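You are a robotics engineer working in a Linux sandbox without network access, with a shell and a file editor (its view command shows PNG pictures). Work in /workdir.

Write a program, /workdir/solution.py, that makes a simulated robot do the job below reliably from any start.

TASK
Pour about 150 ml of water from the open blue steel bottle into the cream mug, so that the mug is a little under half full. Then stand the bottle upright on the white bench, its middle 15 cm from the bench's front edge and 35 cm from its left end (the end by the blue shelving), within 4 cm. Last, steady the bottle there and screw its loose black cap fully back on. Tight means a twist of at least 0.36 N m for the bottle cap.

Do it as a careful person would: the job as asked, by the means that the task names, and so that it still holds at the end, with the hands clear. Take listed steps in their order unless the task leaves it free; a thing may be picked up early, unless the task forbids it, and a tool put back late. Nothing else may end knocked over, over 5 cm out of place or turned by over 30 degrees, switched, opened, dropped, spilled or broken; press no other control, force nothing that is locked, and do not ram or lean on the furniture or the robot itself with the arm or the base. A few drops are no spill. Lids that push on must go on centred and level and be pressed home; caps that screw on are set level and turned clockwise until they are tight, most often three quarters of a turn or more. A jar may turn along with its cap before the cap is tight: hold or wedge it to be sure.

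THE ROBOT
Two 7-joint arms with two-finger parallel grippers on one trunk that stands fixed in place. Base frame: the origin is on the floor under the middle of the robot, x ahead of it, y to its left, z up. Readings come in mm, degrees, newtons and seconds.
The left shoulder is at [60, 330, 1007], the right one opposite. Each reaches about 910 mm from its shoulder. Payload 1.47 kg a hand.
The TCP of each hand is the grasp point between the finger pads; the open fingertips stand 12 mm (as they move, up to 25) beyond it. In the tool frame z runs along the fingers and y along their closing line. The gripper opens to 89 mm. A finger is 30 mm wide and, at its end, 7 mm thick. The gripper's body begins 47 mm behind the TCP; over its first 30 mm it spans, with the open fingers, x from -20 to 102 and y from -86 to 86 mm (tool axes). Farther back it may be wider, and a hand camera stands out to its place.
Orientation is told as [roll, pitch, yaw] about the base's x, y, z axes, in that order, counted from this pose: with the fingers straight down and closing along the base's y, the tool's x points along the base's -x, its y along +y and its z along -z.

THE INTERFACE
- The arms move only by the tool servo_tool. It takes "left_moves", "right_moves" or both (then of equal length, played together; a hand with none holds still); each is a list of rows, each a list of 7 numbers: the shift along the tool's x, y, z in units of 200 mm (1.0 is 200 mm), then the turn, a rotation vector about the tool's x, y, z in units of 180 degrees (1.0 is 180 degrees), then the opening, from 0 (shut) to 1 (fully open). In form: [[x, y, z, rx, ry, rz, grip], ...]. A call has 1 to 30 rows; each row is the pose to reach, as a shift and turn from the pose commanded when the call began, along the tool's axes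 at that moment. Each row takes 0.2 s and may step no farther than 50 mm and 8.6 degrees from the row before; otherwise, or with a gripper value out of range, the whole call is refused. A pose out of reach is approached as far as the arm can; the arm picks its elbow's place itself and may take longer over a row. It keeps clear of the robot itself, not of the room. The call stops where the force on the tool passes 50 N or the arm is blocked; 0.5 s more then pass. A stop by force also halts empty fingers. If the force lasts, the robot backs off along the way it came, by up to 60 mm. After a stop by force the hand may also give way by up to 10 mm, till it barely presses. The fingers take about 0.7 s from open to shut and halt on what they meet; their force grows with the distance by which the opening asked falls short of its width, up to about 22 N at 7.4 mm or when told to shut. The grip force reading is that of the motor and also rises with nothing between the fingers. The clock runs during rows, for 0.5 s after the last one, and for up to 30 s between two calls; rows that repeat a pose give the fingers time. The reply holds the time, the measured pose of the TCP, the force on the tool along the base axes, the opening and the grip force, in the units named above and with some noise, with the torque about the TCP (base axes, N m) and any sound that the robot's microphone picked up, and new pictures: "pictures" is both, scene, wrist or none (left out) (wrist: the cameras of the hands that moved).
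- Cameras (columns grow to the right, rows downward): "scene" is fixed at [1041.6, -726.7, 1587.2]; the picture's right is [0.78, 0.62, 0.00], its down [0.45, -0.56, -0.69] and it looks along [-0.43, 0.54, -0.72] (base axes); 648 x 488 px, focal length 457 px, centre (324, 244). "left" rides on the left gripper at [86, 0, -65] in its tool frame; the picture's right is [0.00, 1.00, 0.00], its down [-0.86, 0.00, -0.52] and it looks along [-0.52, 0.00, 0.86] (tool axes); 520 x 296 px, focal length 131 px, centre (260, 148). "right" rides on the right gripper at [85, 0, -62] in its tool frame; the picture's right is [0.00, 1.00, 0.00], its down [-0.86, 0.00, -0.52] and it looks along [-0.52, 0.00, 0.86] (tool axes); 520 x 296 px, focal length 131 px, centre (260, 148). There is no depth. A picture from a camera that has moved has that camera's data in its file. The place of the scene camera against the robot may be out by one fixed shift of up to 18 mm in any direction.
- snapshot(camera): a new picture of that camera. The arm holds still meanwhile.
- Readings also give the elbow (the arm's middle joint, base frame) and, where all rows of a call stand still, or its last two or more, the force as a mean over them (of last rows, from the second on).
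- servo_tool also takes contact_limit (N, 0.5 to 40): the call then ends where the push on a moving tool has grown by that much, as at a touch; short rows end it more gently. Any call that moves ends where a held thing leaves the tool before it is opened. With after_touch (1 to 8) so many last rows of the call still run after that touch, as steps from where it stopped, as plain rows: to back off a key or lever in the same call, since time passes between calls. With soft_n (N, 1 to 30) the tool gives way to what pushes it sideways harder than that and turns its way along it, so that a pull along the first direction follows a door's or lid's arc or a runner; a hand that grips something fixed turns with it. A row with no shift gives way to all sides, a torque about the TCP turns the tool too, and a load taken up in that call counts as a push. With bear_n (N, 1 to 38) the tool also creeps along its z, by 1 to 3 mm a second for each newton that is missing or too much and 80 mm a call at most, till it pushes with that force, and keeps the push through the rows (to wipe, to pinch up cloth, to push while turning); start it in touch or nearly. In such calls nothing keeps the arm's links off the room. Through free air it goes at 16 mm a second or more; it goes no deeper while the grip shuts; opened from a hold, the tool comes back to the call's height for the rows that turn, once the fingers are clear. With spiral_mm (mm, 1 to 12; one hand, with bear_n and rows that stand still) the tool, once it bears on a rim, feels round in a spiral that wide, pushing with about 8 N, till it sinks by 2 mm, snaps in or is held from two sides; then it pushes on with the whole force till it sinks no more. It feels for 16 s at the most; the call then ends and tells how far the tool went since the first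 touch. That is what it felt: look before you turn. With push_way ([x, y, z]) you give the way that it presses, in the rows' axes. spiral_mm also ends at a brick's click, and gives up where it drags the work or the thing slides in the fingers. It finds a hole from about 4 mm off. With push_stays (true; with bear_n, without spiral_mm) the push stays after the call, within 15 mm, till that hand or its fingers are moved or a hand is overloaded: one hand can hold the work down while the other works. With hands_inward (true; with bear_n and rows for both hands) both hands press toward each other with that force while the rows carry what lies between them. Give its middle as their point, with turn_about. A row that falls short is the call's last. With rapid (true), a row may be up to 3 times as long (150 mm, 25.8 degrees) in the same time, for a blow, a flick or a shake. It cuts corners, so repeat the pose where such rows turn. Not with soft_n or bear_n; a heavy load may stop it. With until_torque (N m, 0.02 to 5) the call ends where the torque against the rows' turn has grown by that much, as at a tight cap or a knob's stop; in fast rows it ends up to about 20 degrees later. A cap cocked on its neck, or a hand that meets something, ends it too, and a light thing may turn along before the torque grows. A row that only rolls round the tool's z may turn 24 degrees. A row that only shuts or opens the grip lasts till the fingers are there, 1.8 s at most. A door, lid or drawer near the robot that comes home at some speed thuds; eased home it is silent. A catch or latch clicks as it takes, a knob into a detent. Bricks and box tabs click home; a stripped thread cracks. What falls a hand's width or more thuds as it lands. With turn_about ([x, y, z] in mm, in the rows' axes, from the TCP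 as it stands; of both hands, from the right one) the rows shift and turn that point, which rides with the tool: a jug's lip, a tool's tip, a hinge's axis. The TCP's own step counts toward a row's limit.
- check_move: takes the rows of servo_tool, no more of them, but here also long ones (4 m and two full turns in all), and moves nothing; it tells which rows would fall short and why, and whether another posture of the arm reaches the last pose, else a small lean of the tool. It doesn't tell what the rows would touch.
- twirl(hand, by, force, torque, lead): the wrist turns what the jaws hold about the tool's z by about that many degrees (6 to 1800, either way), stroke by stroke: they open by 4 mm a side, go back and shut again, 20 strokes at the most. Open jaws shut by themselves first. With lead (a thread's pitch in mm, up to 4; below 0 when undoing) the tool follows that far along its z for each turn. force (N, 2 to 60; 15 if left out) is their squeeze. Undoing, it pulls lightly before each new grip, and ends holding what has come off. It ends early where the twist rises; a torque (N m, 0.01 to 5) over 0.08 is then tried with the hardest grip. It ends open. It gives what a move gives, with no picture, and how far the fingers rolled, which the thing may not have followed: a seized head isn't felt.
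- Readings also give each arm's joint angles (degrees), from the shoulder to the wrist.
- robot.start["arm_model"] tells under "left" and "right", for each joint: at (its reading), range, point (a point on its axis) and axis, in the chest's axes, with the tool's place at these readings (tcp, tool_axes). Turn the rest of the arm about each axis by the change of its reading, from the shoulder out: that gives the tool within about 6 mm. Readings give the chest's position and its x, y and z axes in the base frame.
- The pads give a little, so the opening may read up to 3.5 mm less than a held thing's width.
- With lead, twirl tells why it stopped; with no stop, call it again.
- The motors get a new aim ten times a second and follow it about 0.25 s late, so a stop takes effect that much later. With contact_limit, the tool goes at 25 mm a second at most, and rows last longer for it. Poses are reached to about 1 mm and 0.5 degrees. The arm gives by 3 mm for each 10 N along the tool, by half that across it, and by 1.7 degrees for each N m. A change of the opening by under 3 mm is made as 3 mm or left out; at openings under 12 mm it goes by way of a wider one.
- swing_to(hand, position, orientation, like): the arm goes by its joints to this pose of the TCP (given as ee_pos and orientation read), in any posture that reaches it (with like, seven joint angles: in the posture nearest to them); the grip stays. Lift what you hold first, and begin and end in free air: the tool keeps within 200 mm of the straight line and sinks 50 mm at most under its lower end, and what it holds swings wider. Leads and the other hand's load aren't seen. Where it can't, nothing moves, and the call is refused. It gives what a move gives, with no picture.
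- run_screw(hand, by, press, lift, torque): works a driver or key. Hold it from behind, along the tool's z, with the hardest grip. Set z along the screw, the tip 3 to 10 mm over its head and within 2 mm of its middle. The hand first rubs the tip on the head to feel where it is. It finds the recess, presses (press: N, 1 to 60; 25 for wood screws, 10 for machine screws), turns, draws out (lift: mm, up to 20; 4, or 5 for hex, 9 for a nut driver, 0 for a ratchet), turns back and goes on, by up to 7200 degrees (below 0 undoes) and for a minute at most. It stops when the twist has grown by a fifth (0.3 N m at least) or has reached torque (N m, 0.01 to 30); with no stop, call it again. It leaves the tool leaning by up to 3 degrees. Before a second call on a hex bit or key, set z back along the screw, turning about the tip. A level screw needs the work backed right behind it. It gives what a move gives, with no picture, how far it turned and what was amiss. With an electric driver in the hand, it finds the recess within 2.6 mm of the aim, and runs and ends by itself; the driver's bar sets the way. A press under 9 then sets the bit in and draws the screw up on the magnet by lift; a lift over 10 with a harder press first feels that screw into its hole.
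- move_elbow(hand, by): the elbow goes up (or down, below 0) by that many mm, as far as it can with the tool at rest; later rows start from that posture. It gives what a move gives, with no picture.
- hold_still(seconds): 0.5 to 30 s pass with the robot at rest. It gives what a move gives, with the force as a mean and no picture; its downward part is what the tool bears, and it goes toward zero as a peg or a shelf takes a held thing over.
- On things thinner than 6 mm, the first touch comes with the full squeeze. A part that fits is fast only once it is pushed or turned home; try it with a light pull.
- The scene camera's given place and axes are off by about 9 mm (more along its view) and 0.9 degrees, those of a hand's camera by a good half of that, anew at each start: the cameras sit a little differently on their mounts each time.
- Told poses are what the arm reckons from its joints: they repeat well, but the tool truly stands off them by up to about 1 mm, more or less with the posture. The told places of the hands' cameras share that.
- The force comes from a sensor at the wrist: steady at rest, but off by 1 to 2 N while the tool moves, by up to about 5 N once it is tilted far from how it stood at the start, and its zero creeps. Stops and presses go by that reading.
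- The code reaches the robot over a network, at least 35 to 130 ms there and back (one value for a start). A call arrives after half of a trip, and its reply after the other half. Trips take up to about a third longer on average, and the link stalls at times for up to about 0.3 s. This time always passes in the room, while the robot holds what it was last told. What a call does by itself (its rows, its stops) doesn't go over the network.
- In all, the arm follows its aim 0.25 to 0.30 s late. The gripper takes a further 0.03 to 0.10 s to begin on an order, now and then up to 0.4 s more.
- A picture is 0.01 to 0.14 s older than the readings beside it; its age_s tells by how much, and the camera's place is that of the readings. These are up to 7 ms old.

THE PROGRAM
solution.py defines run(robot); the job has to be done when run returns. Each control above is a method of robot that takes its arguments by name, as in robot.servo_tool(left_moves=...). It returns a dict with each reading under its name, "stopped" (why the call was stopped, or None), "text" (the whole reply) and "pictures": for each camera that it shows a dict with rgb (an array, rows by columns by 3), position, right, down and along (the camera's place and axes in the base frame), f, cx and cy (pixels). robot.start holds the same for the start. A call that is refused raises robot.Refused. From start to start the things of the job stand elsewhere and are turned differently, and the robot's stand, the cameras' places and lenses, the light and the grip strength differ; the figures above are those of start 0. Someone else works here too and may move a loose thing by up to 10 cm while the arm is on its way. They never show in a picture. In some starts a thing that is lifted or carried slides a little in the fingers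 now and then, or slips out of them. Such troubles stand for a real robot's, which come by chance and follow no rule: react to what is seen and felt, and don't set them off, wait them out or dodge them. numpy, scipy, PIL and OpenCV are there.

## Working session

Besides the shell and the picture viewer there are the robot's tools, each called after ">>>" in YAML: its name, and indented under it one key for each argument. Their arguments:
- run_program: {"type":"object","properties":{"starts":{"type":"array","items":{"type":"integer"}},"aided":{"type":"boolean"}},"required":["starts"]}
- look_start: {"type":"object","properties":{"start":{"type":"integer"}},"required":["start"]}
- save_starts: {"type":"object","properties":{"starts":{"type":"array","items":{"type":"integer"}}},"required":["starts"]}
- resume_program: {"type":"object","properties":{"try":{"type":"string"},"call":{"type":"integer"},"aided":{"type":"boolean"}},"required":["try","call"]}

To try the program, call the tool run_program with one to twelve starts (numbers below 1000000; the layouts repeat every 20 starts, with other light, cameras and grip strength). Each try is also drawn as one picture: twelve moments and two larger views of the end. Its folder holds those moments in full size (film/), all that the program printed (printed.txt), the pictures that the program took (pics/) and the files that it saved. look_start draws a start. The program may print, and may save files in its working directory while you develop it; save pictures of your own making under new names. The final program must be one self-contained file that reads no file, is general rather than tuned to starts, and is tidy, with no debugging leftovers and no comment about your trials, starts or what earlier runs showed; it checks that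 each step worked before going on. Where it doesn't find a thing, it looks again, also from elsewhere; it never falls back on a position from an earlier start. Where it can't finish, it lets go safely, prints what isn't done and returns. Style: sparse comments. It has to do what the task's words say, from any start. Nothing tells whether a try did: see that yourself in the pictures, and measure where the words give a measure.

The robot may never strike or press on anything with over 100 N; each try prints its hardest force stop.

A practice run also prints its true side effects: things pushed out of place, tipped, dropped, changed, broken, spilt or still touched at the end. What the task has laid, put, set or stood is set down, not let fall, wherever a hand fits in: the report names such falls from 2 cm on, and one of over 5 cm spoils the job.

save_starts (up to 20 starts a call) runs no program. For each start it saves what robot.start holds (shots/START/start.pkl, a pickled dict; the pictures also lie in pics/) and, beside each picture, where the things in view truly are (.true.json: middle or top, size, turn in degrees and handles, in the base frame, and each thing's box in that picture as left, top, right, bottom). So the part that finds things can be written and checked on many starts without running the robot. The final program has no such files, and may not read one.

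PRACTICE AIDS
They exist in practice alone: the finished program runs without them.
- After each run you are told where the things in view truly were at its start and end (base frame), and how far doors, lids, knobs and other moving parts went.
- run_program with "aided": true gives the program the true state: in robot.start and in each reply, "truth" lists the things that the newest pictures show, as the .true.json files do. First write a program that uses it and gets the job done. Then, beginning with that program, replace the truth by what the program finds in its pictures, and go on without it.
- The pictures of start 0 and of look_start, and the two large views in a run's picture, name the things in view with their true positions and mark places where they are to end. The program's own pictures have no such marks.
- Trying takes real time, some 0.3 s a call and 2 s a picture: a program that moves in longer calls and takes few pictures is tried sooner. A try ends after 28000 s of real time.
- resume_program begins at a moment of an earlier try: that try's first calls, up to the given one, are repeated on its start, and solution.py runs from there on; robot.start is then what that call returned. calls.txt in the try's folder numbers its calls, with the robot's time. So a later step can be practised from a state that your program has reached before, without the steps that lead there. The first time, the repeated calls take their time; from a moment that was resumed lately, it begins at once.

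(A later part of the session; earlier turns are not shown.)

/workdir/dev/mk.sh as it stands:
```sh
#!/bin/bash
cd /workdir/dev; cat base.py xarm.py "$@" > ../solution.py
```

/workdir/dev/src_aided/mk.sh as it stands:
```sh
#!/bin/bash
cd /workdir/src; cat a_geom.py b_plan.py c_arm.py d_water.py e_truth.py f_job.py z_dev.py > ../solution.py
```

>>> run_program:
  starts: [5020,5021,5022,5023,5024,5025,5026,5027,5029,5031,5033,5036]

```text
start 5020: the program ran to its end; ended at 334 s after 250 calls; force stops 0; side effects: none; picture: runs/029_start5020/film.png
truly, at the start (base frame, mm): steel water bottle middle [591.0, -17.0, 866.0], turned 102.0 degrees; mug middle [576.0, -208.0, 807.0], turned -16.0 degrees; white bench front top [635.0, -20.0, 760.0], turned -90.0 degrees; bottle cap middle [570.0, 100.0, 769.0], turned -90.0 degrees
truly, at the end (base frame, mm): steel water bottle middle [651.0, 198.0, 866.0], turned 146.0 degrees; mug middle [576.0, -208.0, 807.0], turned -16.0 degrees; white bench front top [635.0, -20.0, 760.0], turned -90.0 degrees; boot tongue middle [864.0, -283.0, 868.0], turned to -0.0 degrees (shut 0.0, open 75.0); boot upper middle [869.0, -281.0, 827.0], turned -86.0 degrees; pen middle [810.0, -60.0, 765.0], turned -10.0 degrees; bottle cap middle [651.0, 198.0, 967.0], turned 35.0 degrees
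truly, parts that move: detector switch slides from 0 (shut) to 16 (open) mm: 0 at the start, 0 to 0 on the way, 0 at the end; boot tongue turns from 0 (shut) to 75 (open) degrees: -0 at the start, -0 to -0 on the way, -0 at the end; count key slides from 0 (shut) to 6 (open) mm: -0 at the start, -0 to -0 on the way, -0 at the end; zero key slides from 0 (shut) to 6 (open) mm: -0 at the start, -0 to -0 on the way, -0 at the end
Done: about 157 ml poured.

start 5021: the program ran to its end; ended at 351 s after 255 calls; force stops 0; side effects: none; picture: runs/029_start5021/film.png
truly, at the start (base frame, mm): steel water bottle middle [618.0, -125.0, 866.0], turned -135.0 degrees; mug middle [681.0, -431.0, 807.0], turned -3.0 degrees; white bench front top [635.0, -70.0, 760.0], turned -90.0 degrees; bottle cap middle [570.0, 50.0, 769.0], turned -90.0 degrees; nail brush middle [805.0, 150.0, 777.0], turned -66.0 degrees
truly, at the end (base frame, mm): steel water bottle middle [652.0, 155.0, 866.0], turned -111.0 degrees; mug middle [681.0, -431.0, 807.0], turned -3.0 degrees; white bench front top [635.0, -70.0, 760.0], turned -90.0 degrees; boot tongue middle [864.0, -333.0, 868.0], turned to -0.0 degrees (shut 0.0, open 75.0); count key middle [860.0, -535.0, 816.0], slid to -0.0 (shut 0.0, open 6.0); boot upper middle [868.0, -331.0, 827.0], turned -86.0 degrees; zero key middle [860.0, -567.0, 816.0], slid to -0.0 (shut 0.0, open 6.0)
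truly, parts that move: boot tongue turns from 0 (shut) to 75 (open) degrees: -0 at the start, -0 to -0 on the way, -0 at the end; detector switch slides from 0 (shut) to 16 (open) mm: 0 at the start, 0 to 0 on the way, 0 at the end; count key slides from 0 (shut) to 6 (open) mm: -0 at the start, -0 to -0 on the way, -0 at the end; zero key slides from 0 (shut) to 6 (open) mm: -0 at the start, -0 to -0 on the way, -0 at the end
Done: about 152 ml poured.

start 5022: the program ran to its end; ended at 349 s after 255 calls; force stops 0; side effects: none; picture: runs/029_start5022/film.png
truly, at the start (base frame, mm): steel water bottle middle [632.0, 78.0, 866.0], turned -147.0 degrees; mug middle [555.0, -202.0, 807.0], turned -30.0 degrees; white bench front top [585.0, -20.0, 760.0], turned -90.0 degrees
truly, at the end (base frame, mm): steel water bottle middle [600.0, 200.0, 866.0], turned -151.0 degrees; mug middle [555.0, -202.0, 807.0], turned -30.0 degrees; white bench front top [585.0, -20.0, 760.0], turned -90.0 degrees; boot tongue middle [814.0, -283.0, 868.0], turned to -0.0 degrees (shut 0.0, open 75.0); boot upper middle [819.0, -281.0, 827.0], turned -86.0 degrees; bottle cap middle [600.0, 200.0, 968.0], turned -29.0 degrees; pen middle [760.0, -60.0, 765.0], turned -10.0 degrees
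truly, parts that move: detector switch slides from 0 (shut) to 16 (open) mm: 0 at the start, 0 to 0 on the way, 0 at the end; boot tongue turns from 0 (shut) to 75 (open) degrees: -0 at the start, -0 to -0 on the way, -0 at the end; count key slides from 0 (shut) to 6 (open) mm: -0 at the start, -0 to -0 on the way, -0 at the end; zero key slides from 0 (shut) to 6 (open) mm: -0 at the start, -0 to -0 on the way, -0 at the end
Done: about 155 ml poured.

start 5023: the program ran to its end; ended at 339 s after 249 calls; force stops 0; side effects: none; picture: runs/029_start5023/film.png
truly, at the start (base frame, mm): steel water bottle middle [645.0, -23.0, 866.0], turned -150.0 degrees; mug middle [660.0, -174.0, 807.0], turned -39.0 degrees; white bench front top [635.0, -20.0, 760.0], turned -90.0 degrees
truly, at the end (base frame, mm): steel water bottle middle [650.0, 200.0, 866.0], turned -93.0 degrees; mug middle [660.0, -174.0, 807.0], turned -39.0 degrees; white bench front top [635.0, -20.0, 760.0], turned -90.0 degrees; boot tongue middle [864.0, -283.0, 868.0], turned to -0.0 degrees (shut 0.0, open 75.0); boot upper middle [869.0, -281.0, 827.0], turned -86.0 degrees; pen middle [810.0, -60.0, 765.0], turned -10.0 degrees; bottle cap middle [650.0, 200.0, 968.0], turned 28.0 degrees
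truly, parts that move: detector switch slides from 0 (shut) to 16 (open) mm: 0 at the start, 0 to 0 on the way, 0 at the end; boot tongue turns from 0 (shut) to 75 (open) degrees: -0 at the start, -0 to -0 on the way, -0 at the end; count key slides from 0 (shut) to 6 (open) mm: -0 at the start, -0 to -0 on the way, -0 at the end; zero key slides from 0 (shut) to 6 (open) mm: -0 at the start, -0 to -0 on the way, -0 at the end
Done: about 150 ml poured.

start 5024: the program ran to its end; ended at 356 s after 251 calls; force stops 0; side effects: none; picture: runs/029_start5024/film.png
truly, at the start (base frame, mm): steel water bottle middle [775.0, -38.0, 866.0], turned -87.0 degrees; mug middle [677.0, -182.0, 807.0], turned 96.0 degrees; white bench front top [685.0, -70.0, 760.0], turned -90.0 degrees
truly, at the end (base frame, mm): steel water bottle middle [702.0, 152.0, 866.0], turned -57.0 degrees; mug middle [677.0, -182.0, 807.0], turned 96.0 degrees; white bench front top [685.0, -70.0, 760.0], turned -90.0 degrees; boot tongue middle [914.0, -333.0, 868.0], turned to -0.0 degrees (shut 0.0, open 75.0); bottle cap middle [702.0, 152.0, 968.0], turned 19.0 degrees; boot upper middle [918.0, -331.0, 827.0], turned -86.0 degrees; pen middle [860.0, -110.0, 765.0], turned -10.0 degrees
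truly, parts that move: detector switch slides from 0 (shut) to 16 (open) mm: 0 at the start, 0 to 0 on the way, 0 at the end; boot tongue turns from 0 (shut) to 75 (open) degrees: -0 at the start, -0 to -0 on the way, -0 at the end; count key slides from 0 (shut) to 6 (open) mm: -0 at the start, -0 to -0 on the way, -0 at the end; zero key slides from 0 (shut) to 6 (open) mm: -0 at the start, -0 to -0 on the way, -0 at the end
Done: about 150 ml poured.

start 5025: the program ran to its end; ended at 351 s after 253 calls; force stops 0; side effects: none; picture: runs/029_start5025/film.png
truly, at the start (base frame, mm): steel water bottle middle [782.0, 44.0, 866.0], turned 179.0 degrees; mug middle [622.0, -129.0, 807.0], turned 29.0 degrees; white bench front top [685.0, -20.0, 760.0], turned -90.0 degrees
truly, at the end (base frame, mm): steel water bottle middle [700.0, 204.0, 866.0], turned -155.0 degrees; mug middle [622.0, -129.0, 807.0], turned 29.0 degrees; white bench front top [685.0, -20.0, 760.0], turned -90.0 degrees; boot tongue middle [914.0, -283.0, 868.0], turned to -0.0 degrees (shut 0.0, open 75.0); bottle cap middle [700.0, 204.0, 968.0], turned 25.0 degrees; pen middle [860.0, -60.0, 765.0], turned -10.0 degrees; boot upper middle [919.0, -281.0, 827.0], turned -86.0 degrees
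truly, parts that move: detector switch slides from 0 (shut) to 16 (open) mm: 0 at the start, 0 to 0 on the way, 0 at the end; boot tongue turns from 0 (shut) to 75 (open) degrees: -0 at the start, -0 to -0 on the way, -0 at the end; count key slides from 0 (shut) to 6 (open) mm: -0 at the start, -0 to -0 on the way, -0 at the end
Done: about 160 ml poured.

start 5026: the program ran to its end; ended at 344 s after 245 calls; force stops 0; side effects: none; picture: runs/029_start5026/film.png
truly, at the start (base frame, mm): steel water bottle middle [564.0, -194.0, 866.0], turned 103.0 degrees; mug middle [666.0, -200.0, 807.0], turned 89.0 degrees; white bench front top [635.0, -70.0, 760.0], turned -90.0 degrees; bottle cap middle [570.0, 50.0, 769.0], turned -90.0 degrees
truly, at the end (base frame, mm): steel water bottle middle [649.0, 148.0, 866.0], turned 115.0 degrees; mug middle [666.0, -200.0, 807.0], turned 89.0 degrees; white bench front top [635.0, -70.0, 760.0], turned -90.0 degrees; boot tongue middle [864.0, -333.0, 868.0], turned to -0.0 degrees (shut 0.0, open 75.0); boot upper middle [868.0, -331.0, 827.0], turned -86.0 degrees; pen middle [810.0, -110.0, 765.0], turned -10.0 degrees; bottle cap middle [649.0, 148.0, 968.0], turned 11.0 degrees; detector switch middle [868.0, 0.0, 796.0], slid to 0.0 (shut 0.0, open 16.0)
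truly, parts that move: boot tongue turns from 0 (shut) to 75 (open) degrees: -0 at the start, -0 to -0 on the way, -0 at the end; detector switch slides from 0 (shut) to 16 (open) mm: 0 at the start, 0 to 0 on the way, 0 at the end; count key slides from 0 (shut) to 6 (open) mm: -0 at the start, -0 to -0 on the way, -0 at the end; zero key slides from 0 (shut) to 6 (open) mm: -0 at the start, -0 to -0 on the way, -0 at the end
Done: about 149 ml poured.

start 5027: the program ran to its end; ended at 323 s after 243 calls; force stops 0; side effects: none; picture: runs/029_start5027/film.png
truly, at the start (base frame, mm): steel water bottle middle [592.0, -77.0, 866.0], turned -163.0 degrees; mug middle [756.0, 98.0, 807.0], turned 71.0 degrees; white bench front top [685.0, 30.0, 760.0], turned -90.0 degrees
truly, at the end (base frame, mm): steel water bottle middle [699.0, 250.0, 866.0], turned -153.0 degrees; mug middle [756.0, 98.0, 807.0], turned 71.0 degrees; white bench front top [685.0, 30.0, 760.0], turned -90.0 degrees; bottle cap middle [699.0, 250.0, 968.0], turned -44.0 degrees; nail brush middle [855.0, 250.0, 777.0], turned -66.0 degrees; sponge middle [858.0, 390.0, 776.0]; sticker backing card middle [865.0, 110.0, 761.0], turned -90.0 degrees; detector switch middle [918.0, 100.0, 796.0], slid to 0.0 (shut 0.0, open 16.0)
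truly, parts that move: boot tongue turns from 0 (shut) to 75 (open) degrees: -0 at the start, -0 to -0 on the way, -0 at the end; detector switch slides from 0 (shut) to 16 (open) mm: 0 at the start, 0 to 0 on the way, 0 at the end
Done: about 147 ml poured.

start 5029: the program ran to its end; ended at 344 s after 257 calls; force stops 0; side effects: none; picture: runs/029_start5029/film.png
truly, at the start (base frame, mm): steel water bottle middle [720.0, -141.0, 866.0], turned 74.0 degrees; mug middle [688.0, -435.0, 807.0], turned -142.0 degrees; white bench front top [635.0, -20.0, 760.0], turned -90.0 degrees; bottle cap middle [570.0, 100.0, 769.0], turned -90.0 degrees
truly, at the end (base frame, mm): steel water bottle middle [651.0, 201.0, 866.0], turned 102.0 degrees; mug middle [688.0, -435.0, 807.0], turned -142.0 degrees; white bench front top [635.0, -20.0, 760.0], turned -90.0 degrees; boot tongue middle [864.0, -283.0, 868.0], turned to -0.0 degrees (shut 0.0, open 75.0); count key middle [860.0, -485.0, 816.0], slid to -0.0 (shut 0.0, open 6.0); zero key middle [860.0, -517.0, 816.0], slid to -0.0 (shut 0.0, open 6.0); boot upper middle [869.0, -281.0, 827.0], turned -86.0 degrees; bottle cap middle [651.0, 201.0, 968.0], turned -13.0 degrees
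truly, parts that move: boot tongue turns from 0 (shut) to 75 (open) degrees: -0 at the start, -0 to -0 on the way, -0 at the end; detector switch slides from 0 (shut) to 16 (open) mm: 0 at the start, 0 to 0 on the way, 0 at the end; count key slides from 0 (shut) to 6 (open) mm: -0 at the start, -0 to -0 on the way, -0 at the end; zero key slides from 0 (shut) to 6 (open) mm: -0 at the start, -0 to -0 on the way, -0 at the end; boot tongue turns from 0 (shut) to 75 (open) degrees: -0 at the start, -0 to -0 on the way, -0 at the end; boot tongue turns from 0 (shut) to 75 (open) degrees: -0 at the start, -0 to -0 on the way, -0 at the end
Done: about 148 ml poured.

start 5031: the program ran to its end; ended at 322 s after 244 calls; force stops 0; side effects: none; picture: runs/029_start5031/film.png
truly, at the start (base frame, mm): steel water bottle middle [606.0, -52.0, 866.0], turned -40.0 degrees; mug middle [721.0, -200.0, 807.0], turned 88.0 degrees; white bench front top [635.0, -20.0, 760.0], turned -90.0 degrees
truly, at the end (base frame, mm): steel water bottle middle [650.0, 200.0, 866.0], turned -23.0 degrees; mug middle [721.0, -200.0, 807.0], turned 88.0 degrees; white bench front top [635.0, -20.0, 760.0], turned -90.0 degrees; bottle cap middle [650.0, 200.0, 968.0], turned 17.0 degrees; nail brush middle [805.0, 200.0, 777.0], turned -66.0 degrees; sticker backing card middle [815.0, 60.0, 761.0], turned -90.0 degrees; detector switch middle [868.0, 50.0, 796.0], slid to 0.0 (shut 0.0, open 16.0); pen middle [810.0, -60.0, 765.0], turned -10.0 degrees; sponge middle [808.0, 340.0, 776.0]
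truly, parts that move: detector switch slides from 0 (shut) to 16 (open) mm: 0 at the start, 0 to 0 on the way, 0 at the end; boot tongue turns from 0 (shut) to 75 (open) degrees: -0 at the start, -0 to -0 on the way, -0 at the end; count key slides from 0 (shut) to 6 (open) mm: -0 at the start, -0 to -0 on the way, -0 at the end; zero key slides from 0 (shut) to 6 (open) mm: -0 at the start, -0 to -0 on the way, -0 at the end
Done: about 151 ml poured.

start 5033: the program ran to its end; ended at 672 s after 475 calls; force stops 0; side effects: none; picture: runs/029_start5033/film.png
truly, at the start (base frame, mm): steel water bottle middle [633.0, -191.0, 866.0], turned -10.0 degrees; mug middle [509.0, -178.0, 807.0], turned -4.0 degrees; white bench front top [585.0, -70.0, 760.0], turned -90.0 degrees; bottle cap middle [520.0, 50.0, 769.0], turned -90.0 degrees
truly, at the end (base frame, mm): steel water bottle middle [600.0, 151.0, 866.0], turned -19.0 degrees; mug middle [509.0, -178.0, 807.0], turned -3.0 degrees; white bench front top [585.0, -70.0, 760.0], turned -90.0 degrees; bottle cap middle [600.0, 151.0, 968.0], turned -116.0 degrees; boot tongue middle [814.0, -333.0, 868.0], turned to -0.0 degrees (shut 0.0, open 75.0); pen middle [760.0, -110.0, 765.0], turned -10.0 degrees; boot upper middle [819.0, -331.0, 827.0], turned -86.0 degrees
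truly, parts that move: detector switch slides from 0 (shut) to 16 (open) mm: 0 at the start, 0 to 0 on the way, 0 at the end; boot tongue turns from 0 (shut) to 75 (open) degrees: -0 at the start, -0 to -0 on the way, -0 at the end; count key slides from 0 (shut) to 6 (open) mm: -0 at the start, -0 to -0 on the way, -0 at the end; zero key slides from 0 (shut) to 6 (open) mm: -0 at the start, -0 to -0 on the way, -0 at the end
Setback: swing_to was refused: it found no way there; nothing moved.
Setback: the right arm fell short.
Setback: the right arm fell short.
Done: about 149 ml poured.

start 5036: the program ran to its end; ended at 341 s after 264 calls; force stops 0; side effects: none; picture: runs/029_start5036/film.png
truly, at the start (base frame, mm): steel water bottle middle [334.0, -383.0, 866.0], turned -134.0 degrees; mug middle [142.0, -794.0, 807.0], turned -161.0 degrees; white bench front top [400.0, -428.0, 760.0], turned -135.0 degrees; boot tongue middle [376.0, -776.0, 868.0], turned to -0.0 degrees (shut 0.0, open 75.0); pen middle [495.0, -580.0, 765.0], turned -55.0 degrees; boot upper middle [380.0, -777.0, 827.0], turned -131.0 degrees; sticker backing card middle [583.0, -499.0, 761.0], turned -135.0 degrees; bottle cap middle [438.0, -297.0, 769.0], turned -135.0 degrees
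truly, at the end (base frame, mm): steel water bottle middle [567.0, -282.0, 866.0], turned -81.0 degrees; mug middle [142.0, -794.0, 807.0], turned -161.0 degrees; white bench front top [400.0, -428.0, 760.0], turned -135.0 degrees; count key middle [230.0, -916.0, 816.0], slid to -0.0 (shut 0.0, open 6.0); boot tongue middle [376.0, -776.0, 868.0], turned to -0.0 degrees (shut 0.0, open 75.0); boot upper middle [380.0, -777.0, 827.0], turned -131.0 degrees
truly, parts that move: boot tongue turns from 0 (shut) to 75 (open) degrees: -0 at the start, -0 to -0 on the way, -0 at the end; detector switch slides from 0 (shut) to 16 (open) mm: 0 at the start, 0 to 0 on the way, 0 at the end; count key slides from 0 (shut) to 6 (open) mm: -0 at the start, -0 to -0 on the way, -0 at the end; zero key slides from 0 (shut) to 6 (open) mm: -0 at the start, -0 to -0 on the way, -0 at the end; boot tongue turns from 0 (shut) to 75 (open) degrees: -0 at the start, -0 to -0 on the way, -0 at the end; boot tongue turns from 0 (shut) to 75 (open) degrees: -0 at the start, -0 to -0 on the way, -0 at the end
Done: about 150 ml poured.
```

```bash
cd /workdir; grep -E "SETBACK|^steady|^cap|costs|swung|^take|^down|pressed|twirl" runs/029_start5033/notes.txt | cut -c1-230 | sed -n '/^down/,$p' | head -90; echo; grep -h "^steady" runs/029_*/notes.txt | cut -c1-220; grep -c spiral runs/029_*/notes.txt | tr '\n' ' '
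```

```text
down [600.44 150.28 760.71] 205.7
   costs [('left', 0.93)]
cap left 0.93 [-21.72 -20.7   43.12 109.37  14.01  86.17 -61.46] 90.0
   swung 2 2 1 2 [-39.0, 8.0, 48.0, 102.0, 36.0, 87.0, -88.0] [-37.0, 8.0, 46.0, 102.0, 36.0, 87.0, -89.0]
   swung 3 6 2 2 [-22.0, -21.0, 43.0, 109.0, 14.0, 86.0, -61.0] [-19.0, -20.0, 41.0, 109.0, 13.0, 86.0, -61.0]
steady 0.61 -3.45 240.0 970.0 [  56.38   31.85   31.87  112.44 -102.29  100.84  138.75] 140.0 [  8.81  -1.98 -10.49   0.02   2.93  -0.27  -2.22]
   swung 5 13 1 4 [70.0, -35.0, -23.0, 105.0, -55.0, 115.0, 21.0] [65.0, -34.0, -21.0, 105.0, -54.0, 113.0, 19.0]
   swung 3 3 2 4 [65.0, -13.0, -5.0, 107.0, -71.0, 111.0, 60.0] [62.0, -13.0, -2.0, 107.0, -70.0, 110.0, 60.0]
   swung 0 1 3 4 [61.0, 10.0, 14.0, 110.0, -87.0, 106.0, 99.0] [61.0, 10.0, 14.0, 110.0, -87.0, 106.0, 100.0]
SETBACK swing_to was refused: it found no way there; nothing moved 249.0
   swung 4 5 1 2 [58.0, -17.0, -13.0, 107.0, -58.0, 108.0, 78.0] [54.0, -18.0, -10.0, 108.0, -57.0, 107.0, 78.0]
   swung 1 7 2 2 [54.0, -44.0, -41.0, 104.0, -29.0, 110.0, 57.0] [56.0, -45.0, -41.0, 104.0, -30.0, 110.0, 58.0]
   swung 0 1 1 2 [-0.0, -5.0, 20.0, 96.0, 6.0, 88.0, -34.0] [-0.0, -5.0, 20.0, 96.0, 6.0, 88.0, -34.0]
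   swung 2 1 2 2 [25.0, -6.0, 5.0, 93.0, 10.0, 91.0, -75.0] [23.0, -5.0, 7.0, 92.0, 10.0, 91.0, -76.0]
   swung 3 10 1 1 [-75.0, -34.0, 33.0, 106.0, 18.0, 103.0, 47.0] [-72.0, -32.0, 31.0, 106.0, 17.0, 102.0, 49.0]
   swung 5 8 1 1 [87.0, -10.0, -53.0, 92.0, -18.0, 93.0, 82.0] [82.0, -9.0, -49.0, 92.0, -16.0, 92.0, 80.0]
   costs [('left', 0.89)]
   swung 13 62 1 1 [82.0, -63.0, -39.0, 101.0, -44.0, 126.0, -13.0] [70.0, -54.0, -42.0, 103.0, -37.0, 117.0, -22.0]
cap left 0.77 [-42.54 -35.21  37.13 118.72  20.37  90.6   69.43] 90.0
   swung 2 6 1 1 [-43.0, -35.0, 37.0, 119.0, 20.0, 91.0, 69.0] [-41.0, -35.0, 36.0, 119.0, 19.0, 90.0, 71.0]
steady 0.62 -3.36 240.0 1100.0 [ 54.92  16.99  32.46 110.52 -97.64  94.82 124.62] -160.0 [ 2.67 -1.51 -3.62 -0.26  1.69 -0.34 -1.21]
   swung 5 14 1 4 [66.0, -36.0, -23.0, 105.0, -52.0, 112.0, 14.0] [61.0, -35.0, -21.0, 105.0, -50.0, 110.0, 13.0]
   swung 2 4 2 4 [62.0, -19.0, -4.0, 107.0, -67.0, 106.0, 51.0] [60.0, -18.0, -3.0, 106.0, -67.0, 106.0, 51.0]
   swung 5 2 3 4 [59.0, -1.0, 14.0, 109.0, -83.0, 100.0, 88.0] [63.0, -0.0, 10.0, 108.0, -82.0, 101.0, 88.0]
   swung 1 1 4 4 [55.0, 17.0, 32.0, 111.0, -98.0, 95.0, 125.0] [56.0, 17.0, 32.0, 110.0, -98.0, 95.0, 125.0]
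SETBACK the right arm fell short 354.5
   swung 7 2 1 3 [43.0, 1.0, 12.0, 109.0, -69.0, 97.0, 96.0] [37.0, 2.0, 19.0, 109.0, -69.0, 97.0, 96.0]
   swung 2 3 2 3 [31.0, -14.0, -7.0, 108.0, -41.0, 99.0, 67.0] [28.0, -14.0, -5.0, 108.0, -40.0, 98.0, 66.0]
   swung 0 1 3 3 [18.0, -30.0, -26.0, 106.0, -13.0, 101.0, 38.0] [18.0, -30.0, -26.0, 106.0, -13.0, 101.0, 38.0]
   swung 2 1 1 3 [-27.0, -7.0, 41.0, 97.0, 8.0, 87.0, -8.0] [-29.0, -7.0, 43.0, 97.0, 8.0, 87.0, -8.0]
   swung 1 2 2 3 [-1.0, -6.0, 23.0, 95.0, 9.0, 89.0, -42.0] [-2.0, -6.0, 24.0, 94.0, 9.0, 89.0, -42.0]
   swung 1 1 3 3 [25.0, -6.0, 5.0, 93.0, 10.0, 91.0, -75.0] [24.0, -5.0, 6.0, 92.0, 10.0, 91.0, -75.0]
   swung 2 6 1 1 [-62.0, -30.0, 26.0, 106.0, 13.0, 101.0, 98.0] [-60.0, -29.0, 25.0, 106.0, 12.0, 101.0, 99.0]
   swung 1 1 1 2 [42.0, -18.0, -31.0, 99.0, -13.0, 96.0, 58.0] [43.0, -19.0, -31.0, 99.0, -14.0, 96.0, 58.0]
   swung 2 1 2 2 [65.0, -7.0, -35.0, 92.0, -14.0, 91.0, 78.0] [67.0, -7.0, -37.0, 92.0, -14.0, 92.0, 79.0]
   costs [('left', 0.86)]
   swung 4 18 1 1 [77.0, -59.0, -41.0, 102.0, -41.0, 122.0, -17.0] [73.0, -56.0, -41.0, 102.0, -39.0, 119.0, -20.0]
cap left 0.76 [-43.01 -35.2   37.4  118.6   20.5   90.62  89.22] 90.0
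   swung 1 4 1 1 [-43.0, -35.0, 37.0, 119.0, 20.0, 91.0, 89.0] [-44.0, -36.0, 38.0, 119.0, 21.0, 91.0, 89.0]
steady 0.62 -3.34 240.0 1100.0 [ 49.93  18.06  38.35 110.56 -99.    96.51 124.42] -140.0 [ 0.64  0.17 -0.56 -0.35 -0.21  0.32  0.07]
   swung 4 13 1 4 [67.0, -37.0, -21.0, 104.0, -54.0, 114.0, 16.0] [63.0, -36.0, -20.0, 104.0, -52.0, 112.0, 15.0]
   swung 2 4 2 4 [61.0, -19.0, -1.0, 106.0, -69.0, 108.0, 52.0] [59.0, -19.0, 0.0, 106.0, -68.0, 108.0, 52.0]
   swung 6 2 3 4 [56.0, -0.0, 18.0, 108.0, -84.0, 102.0, 88.0] [62.0, -0.0, 12.0, 108.0, -84.0, 103.0, 88.0]
   swung 1 2 4 4 [50.0, 18.0, 38.0, 111.0, -99.0, 97.0, 124.0] [51.0, 18.0, 38.0, 110.0, -99.0, 96.0, 124.0]
SETBACK the right arm fell short 467.7
   swung 0 1 1 4 [19.0, 5.0, 36.0, 109.0, -69.0, 98.0, 127.0] [18.0, 5.0, 37.0, 109.0, -70.0, 98.0, 127.0]
   swung 1 1 2 4 [-13.0, -8.0, 36.0, 108.0, -40.0, 100.0, 130.0] [-12.0, -8.0, 35.0, 108.0, -40.0, 100.0, 130.0]
   swung 1 2 3 4 [-45.0, -21.0, 35.0, 107.0, -10.0, 102.0, 133.0] [-44.0, -21.0, 34.0, 107.0, -10.0, 102.0, 133.0]
   swung 0 2 4 4 [-77.0, -35.0, 34.0, 106.0, 19.0, 103.0, 136.0] [-77.0, -34.0, 34.0, 106.0, 18.0, 103.0, 136.0]
   swung 1 2 1 3 [-46.0, 11.0, 72.0, 96.0, -9.0, 88.0, 5.0] [-47.0, 11.0, 73.0, 96.0, -9.0, 88.0, 6.0]
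   swung 1 1 2 3 [-11.0, 3.0, 39.0, 94.0, 1.0, 90.0, -35.0] [-12.0, 3.0, 40.0, 94.0, 1.0, 90.0, -35.0]
   swung 1 1 3 3 [25.0, -6.0, 5.0, 93.0, 10.0, 91.0, -75.0] [24.0, -6.0, 6.0, 92.0, 10.0, 91.0, -76.0]
   swung 2 5 1 1 [-62.0, -30.0, 26.0, 106.0, 13.0, 101.0, 98.0] [-60.0, -30.0, 25.0, 106.0, 12.0, 101.0, 99.0]
   swung 2 4 1 2 [-46.0, -21.0, 36.0, 99.0, 7.0, 97.0, 104.0] [-44.0, -20.0, 35.0, 99.0, 6.0, 97.0, 104.0]
   swung 1 1 2 2 [-15.0, -7.0, 38.0, 93.0, -5.0, 90.0, 71.0] [-15.0, -7.0, 37.0, 93.0, -5.0, 90.0, 71.0]
   costs [('left', 1.13)]
   swung 0 2 1 1 [2.0, -27.0, -16.0, 106.0, -7.0, 100.0, -58.0] [2.0, -27.0, -16.0, 107.0, -7.0, 99.0, -58.0]
cap left 0.97 [-43.02 -35.11  37.48 118.53  20.49  90.59  89.31] 90.0
   swung 1 4 1 1 [-43.0, -35.0, 37.0, 119.0, 20.0, 91.0, 89.0] [-44.0, -36.0, 38.0, 118.0, 21.0, 91.0, 89.0]
steady 0.81 11.66 240.0 1100.0 [  18.48  -11.54   55.12  134.69 -101.84   62.23  133.39] -140.0 [ 0.28 -0.32 -0.52  0.    0.2  -0.37  0.03]
   swung 1 2 1 5 [6.0, -24.0, -2.0, 112.0, -26.0, 92.0, -20.0] [5.0, -23.0, -1.0, 112.0, -26.0, 92.0, -20.0]
   swung 2 3 2 5 [9.0, -21.0, 12.0, 118.0, -45.0, 85.0, 18.0] [7.0, -20.0, 14.0, 118.0, -45.0, 85.0, 18.0]
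   swung 3 4 3 5 [12.0, -18.0, 27.0, 123.0, -64.0, 77.0, 57.0] [9.0, -18.0, 29.0, 123.0, -63.0, 77.0, 56.0]
   swung 1 2 4 5 [15.0, -15.0, 41.0, 129.0, -83.0, 70.0, 95.0] [14.0, -15.0, 42.0, 129.0, -83.0, 70.0, 95.0]
   swung 3 4 5 5 [18.0, -12.0, 55.0, 135.0, -102.0, 62.0, 133.0] [21.0, -11.0, 52.0, 135.0, -102.0, 63.0, 133.0]
pressed {} [-0.3   0.8  11.12] [-0.8  0.8  5.9] None 621.7
twirl 3.7 the twist at the wrist rose to the torque asked for 253.0 67.5 None 647.3
   swung 5 16 1 1 [-78.0, -35.0, 34.0, 106.0, 19.0, 104.0, -44.0] [-73.0, -33.0, 32.0, 106.0, 18.0, 103.0, -42.0]
   costs [('right', 0.28)]
   swung 3 3 1 3 [57.0, -9.0, 5.0, 107.0, -98.0, 76.0, 96.0] [54.0, -9.0, 7.0, 108.0, -98.0, 75.0, 96.0]
   swung 5 13 2 3 [95.0, -29.0, -33.0, 98.0, -73.0, 91.0, 60.0] [90.0, -28.0, -31.0, 98.0, -71.0, 88.0, 60.0]
   swung 3 15 3 3 [133.0, -50.0, -71.0, 89.0, -49.0, 105.0, 25.0] [132.0, -47.0, -73.0, 89.0, -46.0, 103.0, 23.0]

steady 1.0 11.78 240.0 970.0 [  22.96   29.57   54.05  127.23 -126.41   91.09  139.21] 200.0 [-5.72 -3.9   9.38  0.33 -5.86 -1.72  3.85]
steady 0.53 84.47 170.0 1100.0 [   7.57   22.88    1.89   99.06   97.38   77.05 -122.86] -140.0 [ 4.96 -2.45 -7.92 -0.1   4.4  -0.99 -2.61]
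steady 1.45 14.47 240.0 1100.0 [  21.71   -2.1    54.44  129.3  -107.19   67.04  132.02] -100.0 [-5.67 -3.31  8.73  0.16 -4.97 -1.39  2.93]
steady 1.56 11.96 240.0 970.0 [  64.79   19.33    8.32  125.12 -115.84   75.39  146.92] 200.0 [-6.15 -3.81  9.61  0.29 -5.54 -1.64  3.42]
steady 0.78 6.84 240.0 1100.0 [  18.81    8.69   49.28  121.29 -113.21   70.86  129.25] -160.0 [-5.78 -0.09  9.19  0.51 -4.97 -0.43  2.11]
steady 0.71 9.85 240.0 970.0 [  59.52   24.5     9.11  117.47 -118.04   73.43  144.76] -140.0 [-3.42 -1.72  6.41  0.32 -4.07 -0.88  1.87]
steady 0.7 9.01 240.0 970.0 [  24.94   22.2    50.23  132.38 -120.68   88.86  143.4 ] 200.0 [-3.53 -0.55  4.68 -0.29 -1.82  0.02  1.44]
steady 1.35 12.16 240.0 970.0 [  59.67   28.68    9.74  111.01 -119.47   71.79  142.75] -100.0 [-1.56 -0.42  3.17 -0.06 -2.13 -0.1   1.02]
steady 0.79 86.77 170.0 1100.0 [  60.84   49.74  -70.48   95.09  133.75  106.14 -108.91] -100.0 [ 1.06 -1.33 -2.87  0.08  2.75  0.67 -1.28]
steady 0.65 71.95 170.0 1100.0 [  63.54   16.16  -47.81  114.36  120.32   68.37 -127.56] 200.0 [-5.82 -4.05  9.6   0.61 -5.86 -1.83  3.52]
steady 0.61 -3.45 240.0 970.0 [  56.38   31.85   31.87  112.44 -102.29  100.84  138.75] 140.0 [  8.81  -1.98 -10.49   0.02   2.93  -0.27  -2.22]
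steady 0.62 -3.36 240.0 1100.0 [ 54.92  16.99  32.46 110.52 -97.64  94.82 124.62] -160.0 [ 2.67 -1.51 -3.62 -0.26  1.69 -0.34 -1.21]
steady 0.62 -3.34 240.0 1100.0 [ 49.93  18.06  38.35 110.56 -99.    96.51 124.42] -140.0 [ 0.64  0.17 -0.56 -0.35 -0.21  0.32  0.07]
steady 0.81 11.66 240.0 1100.0 [  18.48  -11.54   55.12  134.69 -101.84   62.23  133.39] -140.0 [ 0.28 -0.32 -0.52  0.    0.2  -0.37  0.03]
steady 0.57 -95.47 170.0 1100.0 [  69.49   49.75  -70.46   94.98  133.76  106.1  -108.85] 160.0 [-3.74  8.04 -0.93  0.53  7.65 -3.55 -5.67]
runs/029_start5020/notes.txt:0 runs/029_start5021/notes.txt:0 runs/029_start5022/notes.txt:0 runs/029_start5023/notes.txt:0 runs/029_start5024/notes.txt:0 runs/029_start5025/notes.txt:1 runs/029_start5026/notes.txt:0 runs/029_start5027/notes.txt:0 runs/029_start5029/notes.txt:0 runs/029_start5031/notes.txt:0 runs/029_start5033/notes.txt:0 runs/029_start5036/notes.txt:0 
```

View /workdir/runs/029_start5033/film.png

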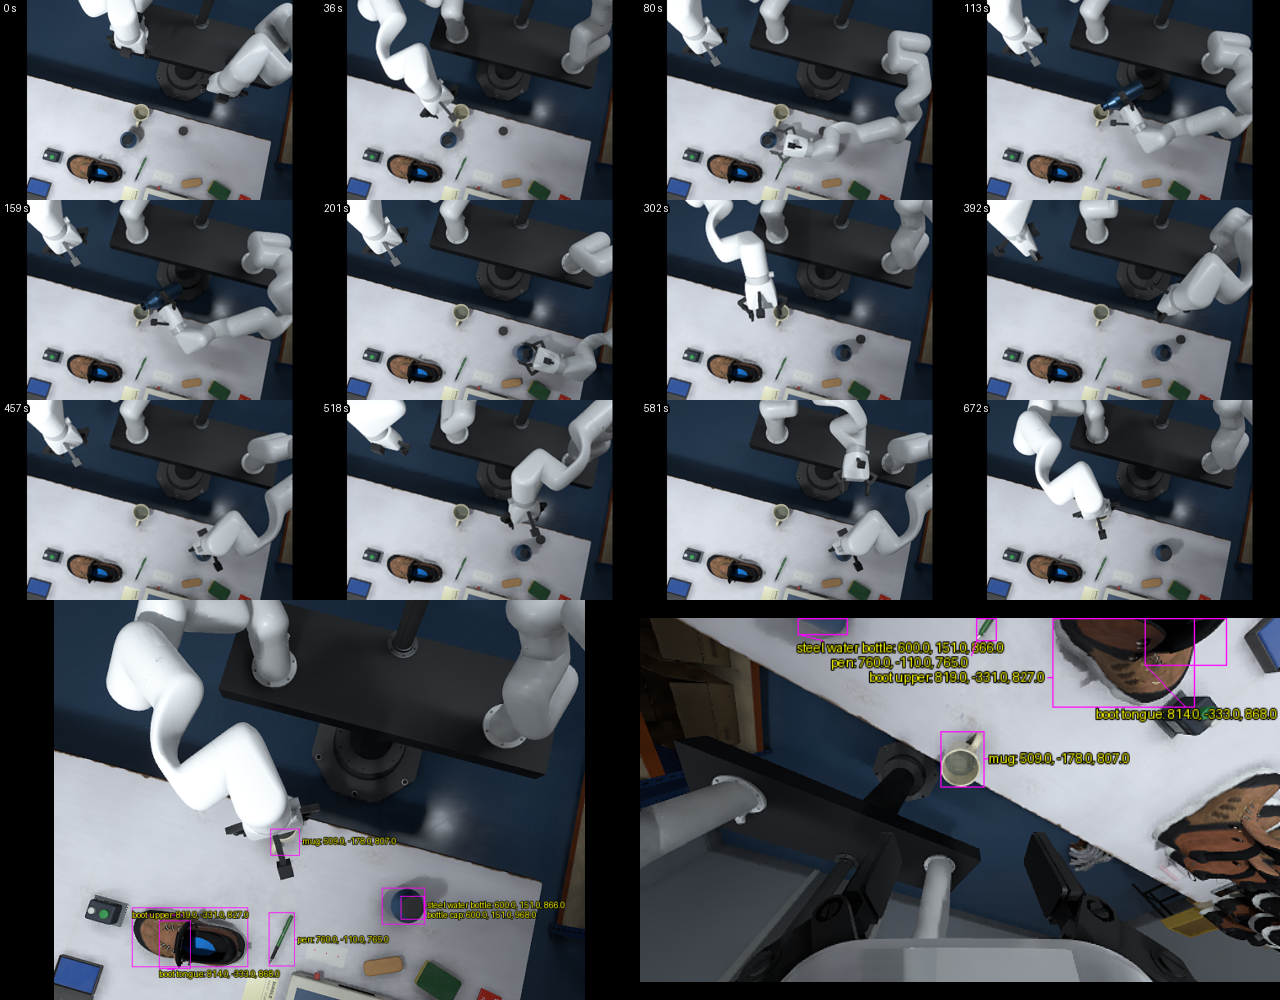

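```bash
cd /workdir; ls; ls src; wc -l src/*.py; cat src/mk.sh; ls -d tries/* 2>/dev/null | tail -15
```

```text
dev
pics
runs
shots
solution.py
src
start0
a_geom.py
b_plan.py
c_arm.py
d_water.py
e_see.py
f_job.py
mk.sh
mkx.sh
x_drop.py
x_flip.py
x_sw.py
y_faults.py
z_dev.py
  221 src/a_geom.py
  146 src/b_plan.py
  131 src/c_arm.py
   82 src/d_water.py
  497 src/e_see.py
  695 src/f_job.py
   57 src/x_drop.py
   21 src/x_flip.py
   20 src/x_sw.py
   94 src/y_faults.py
   57 src/z_dev.py
 2021 total
#!/bin/bash
# mk.sh dev | faults | final
cd /workdir/src
if [ "$1" = final ]; then cat a_geom.py b_plan.py c_arm.py d_water.py e_see.py f_job.py | grep -v '^\s*note(' > ../solution.py
elif [ "$1" = faults ]; then cat a_geom.py b_plan.py c_arm.py d_water.py e_see.py f_job.py z_dev.py y_faults.py > ../solution.py
else cat a_geom.py b_plan.py c_arm.py d_water.py e_see.py f_job.py z_dev.py > ../solution.py; fi
```

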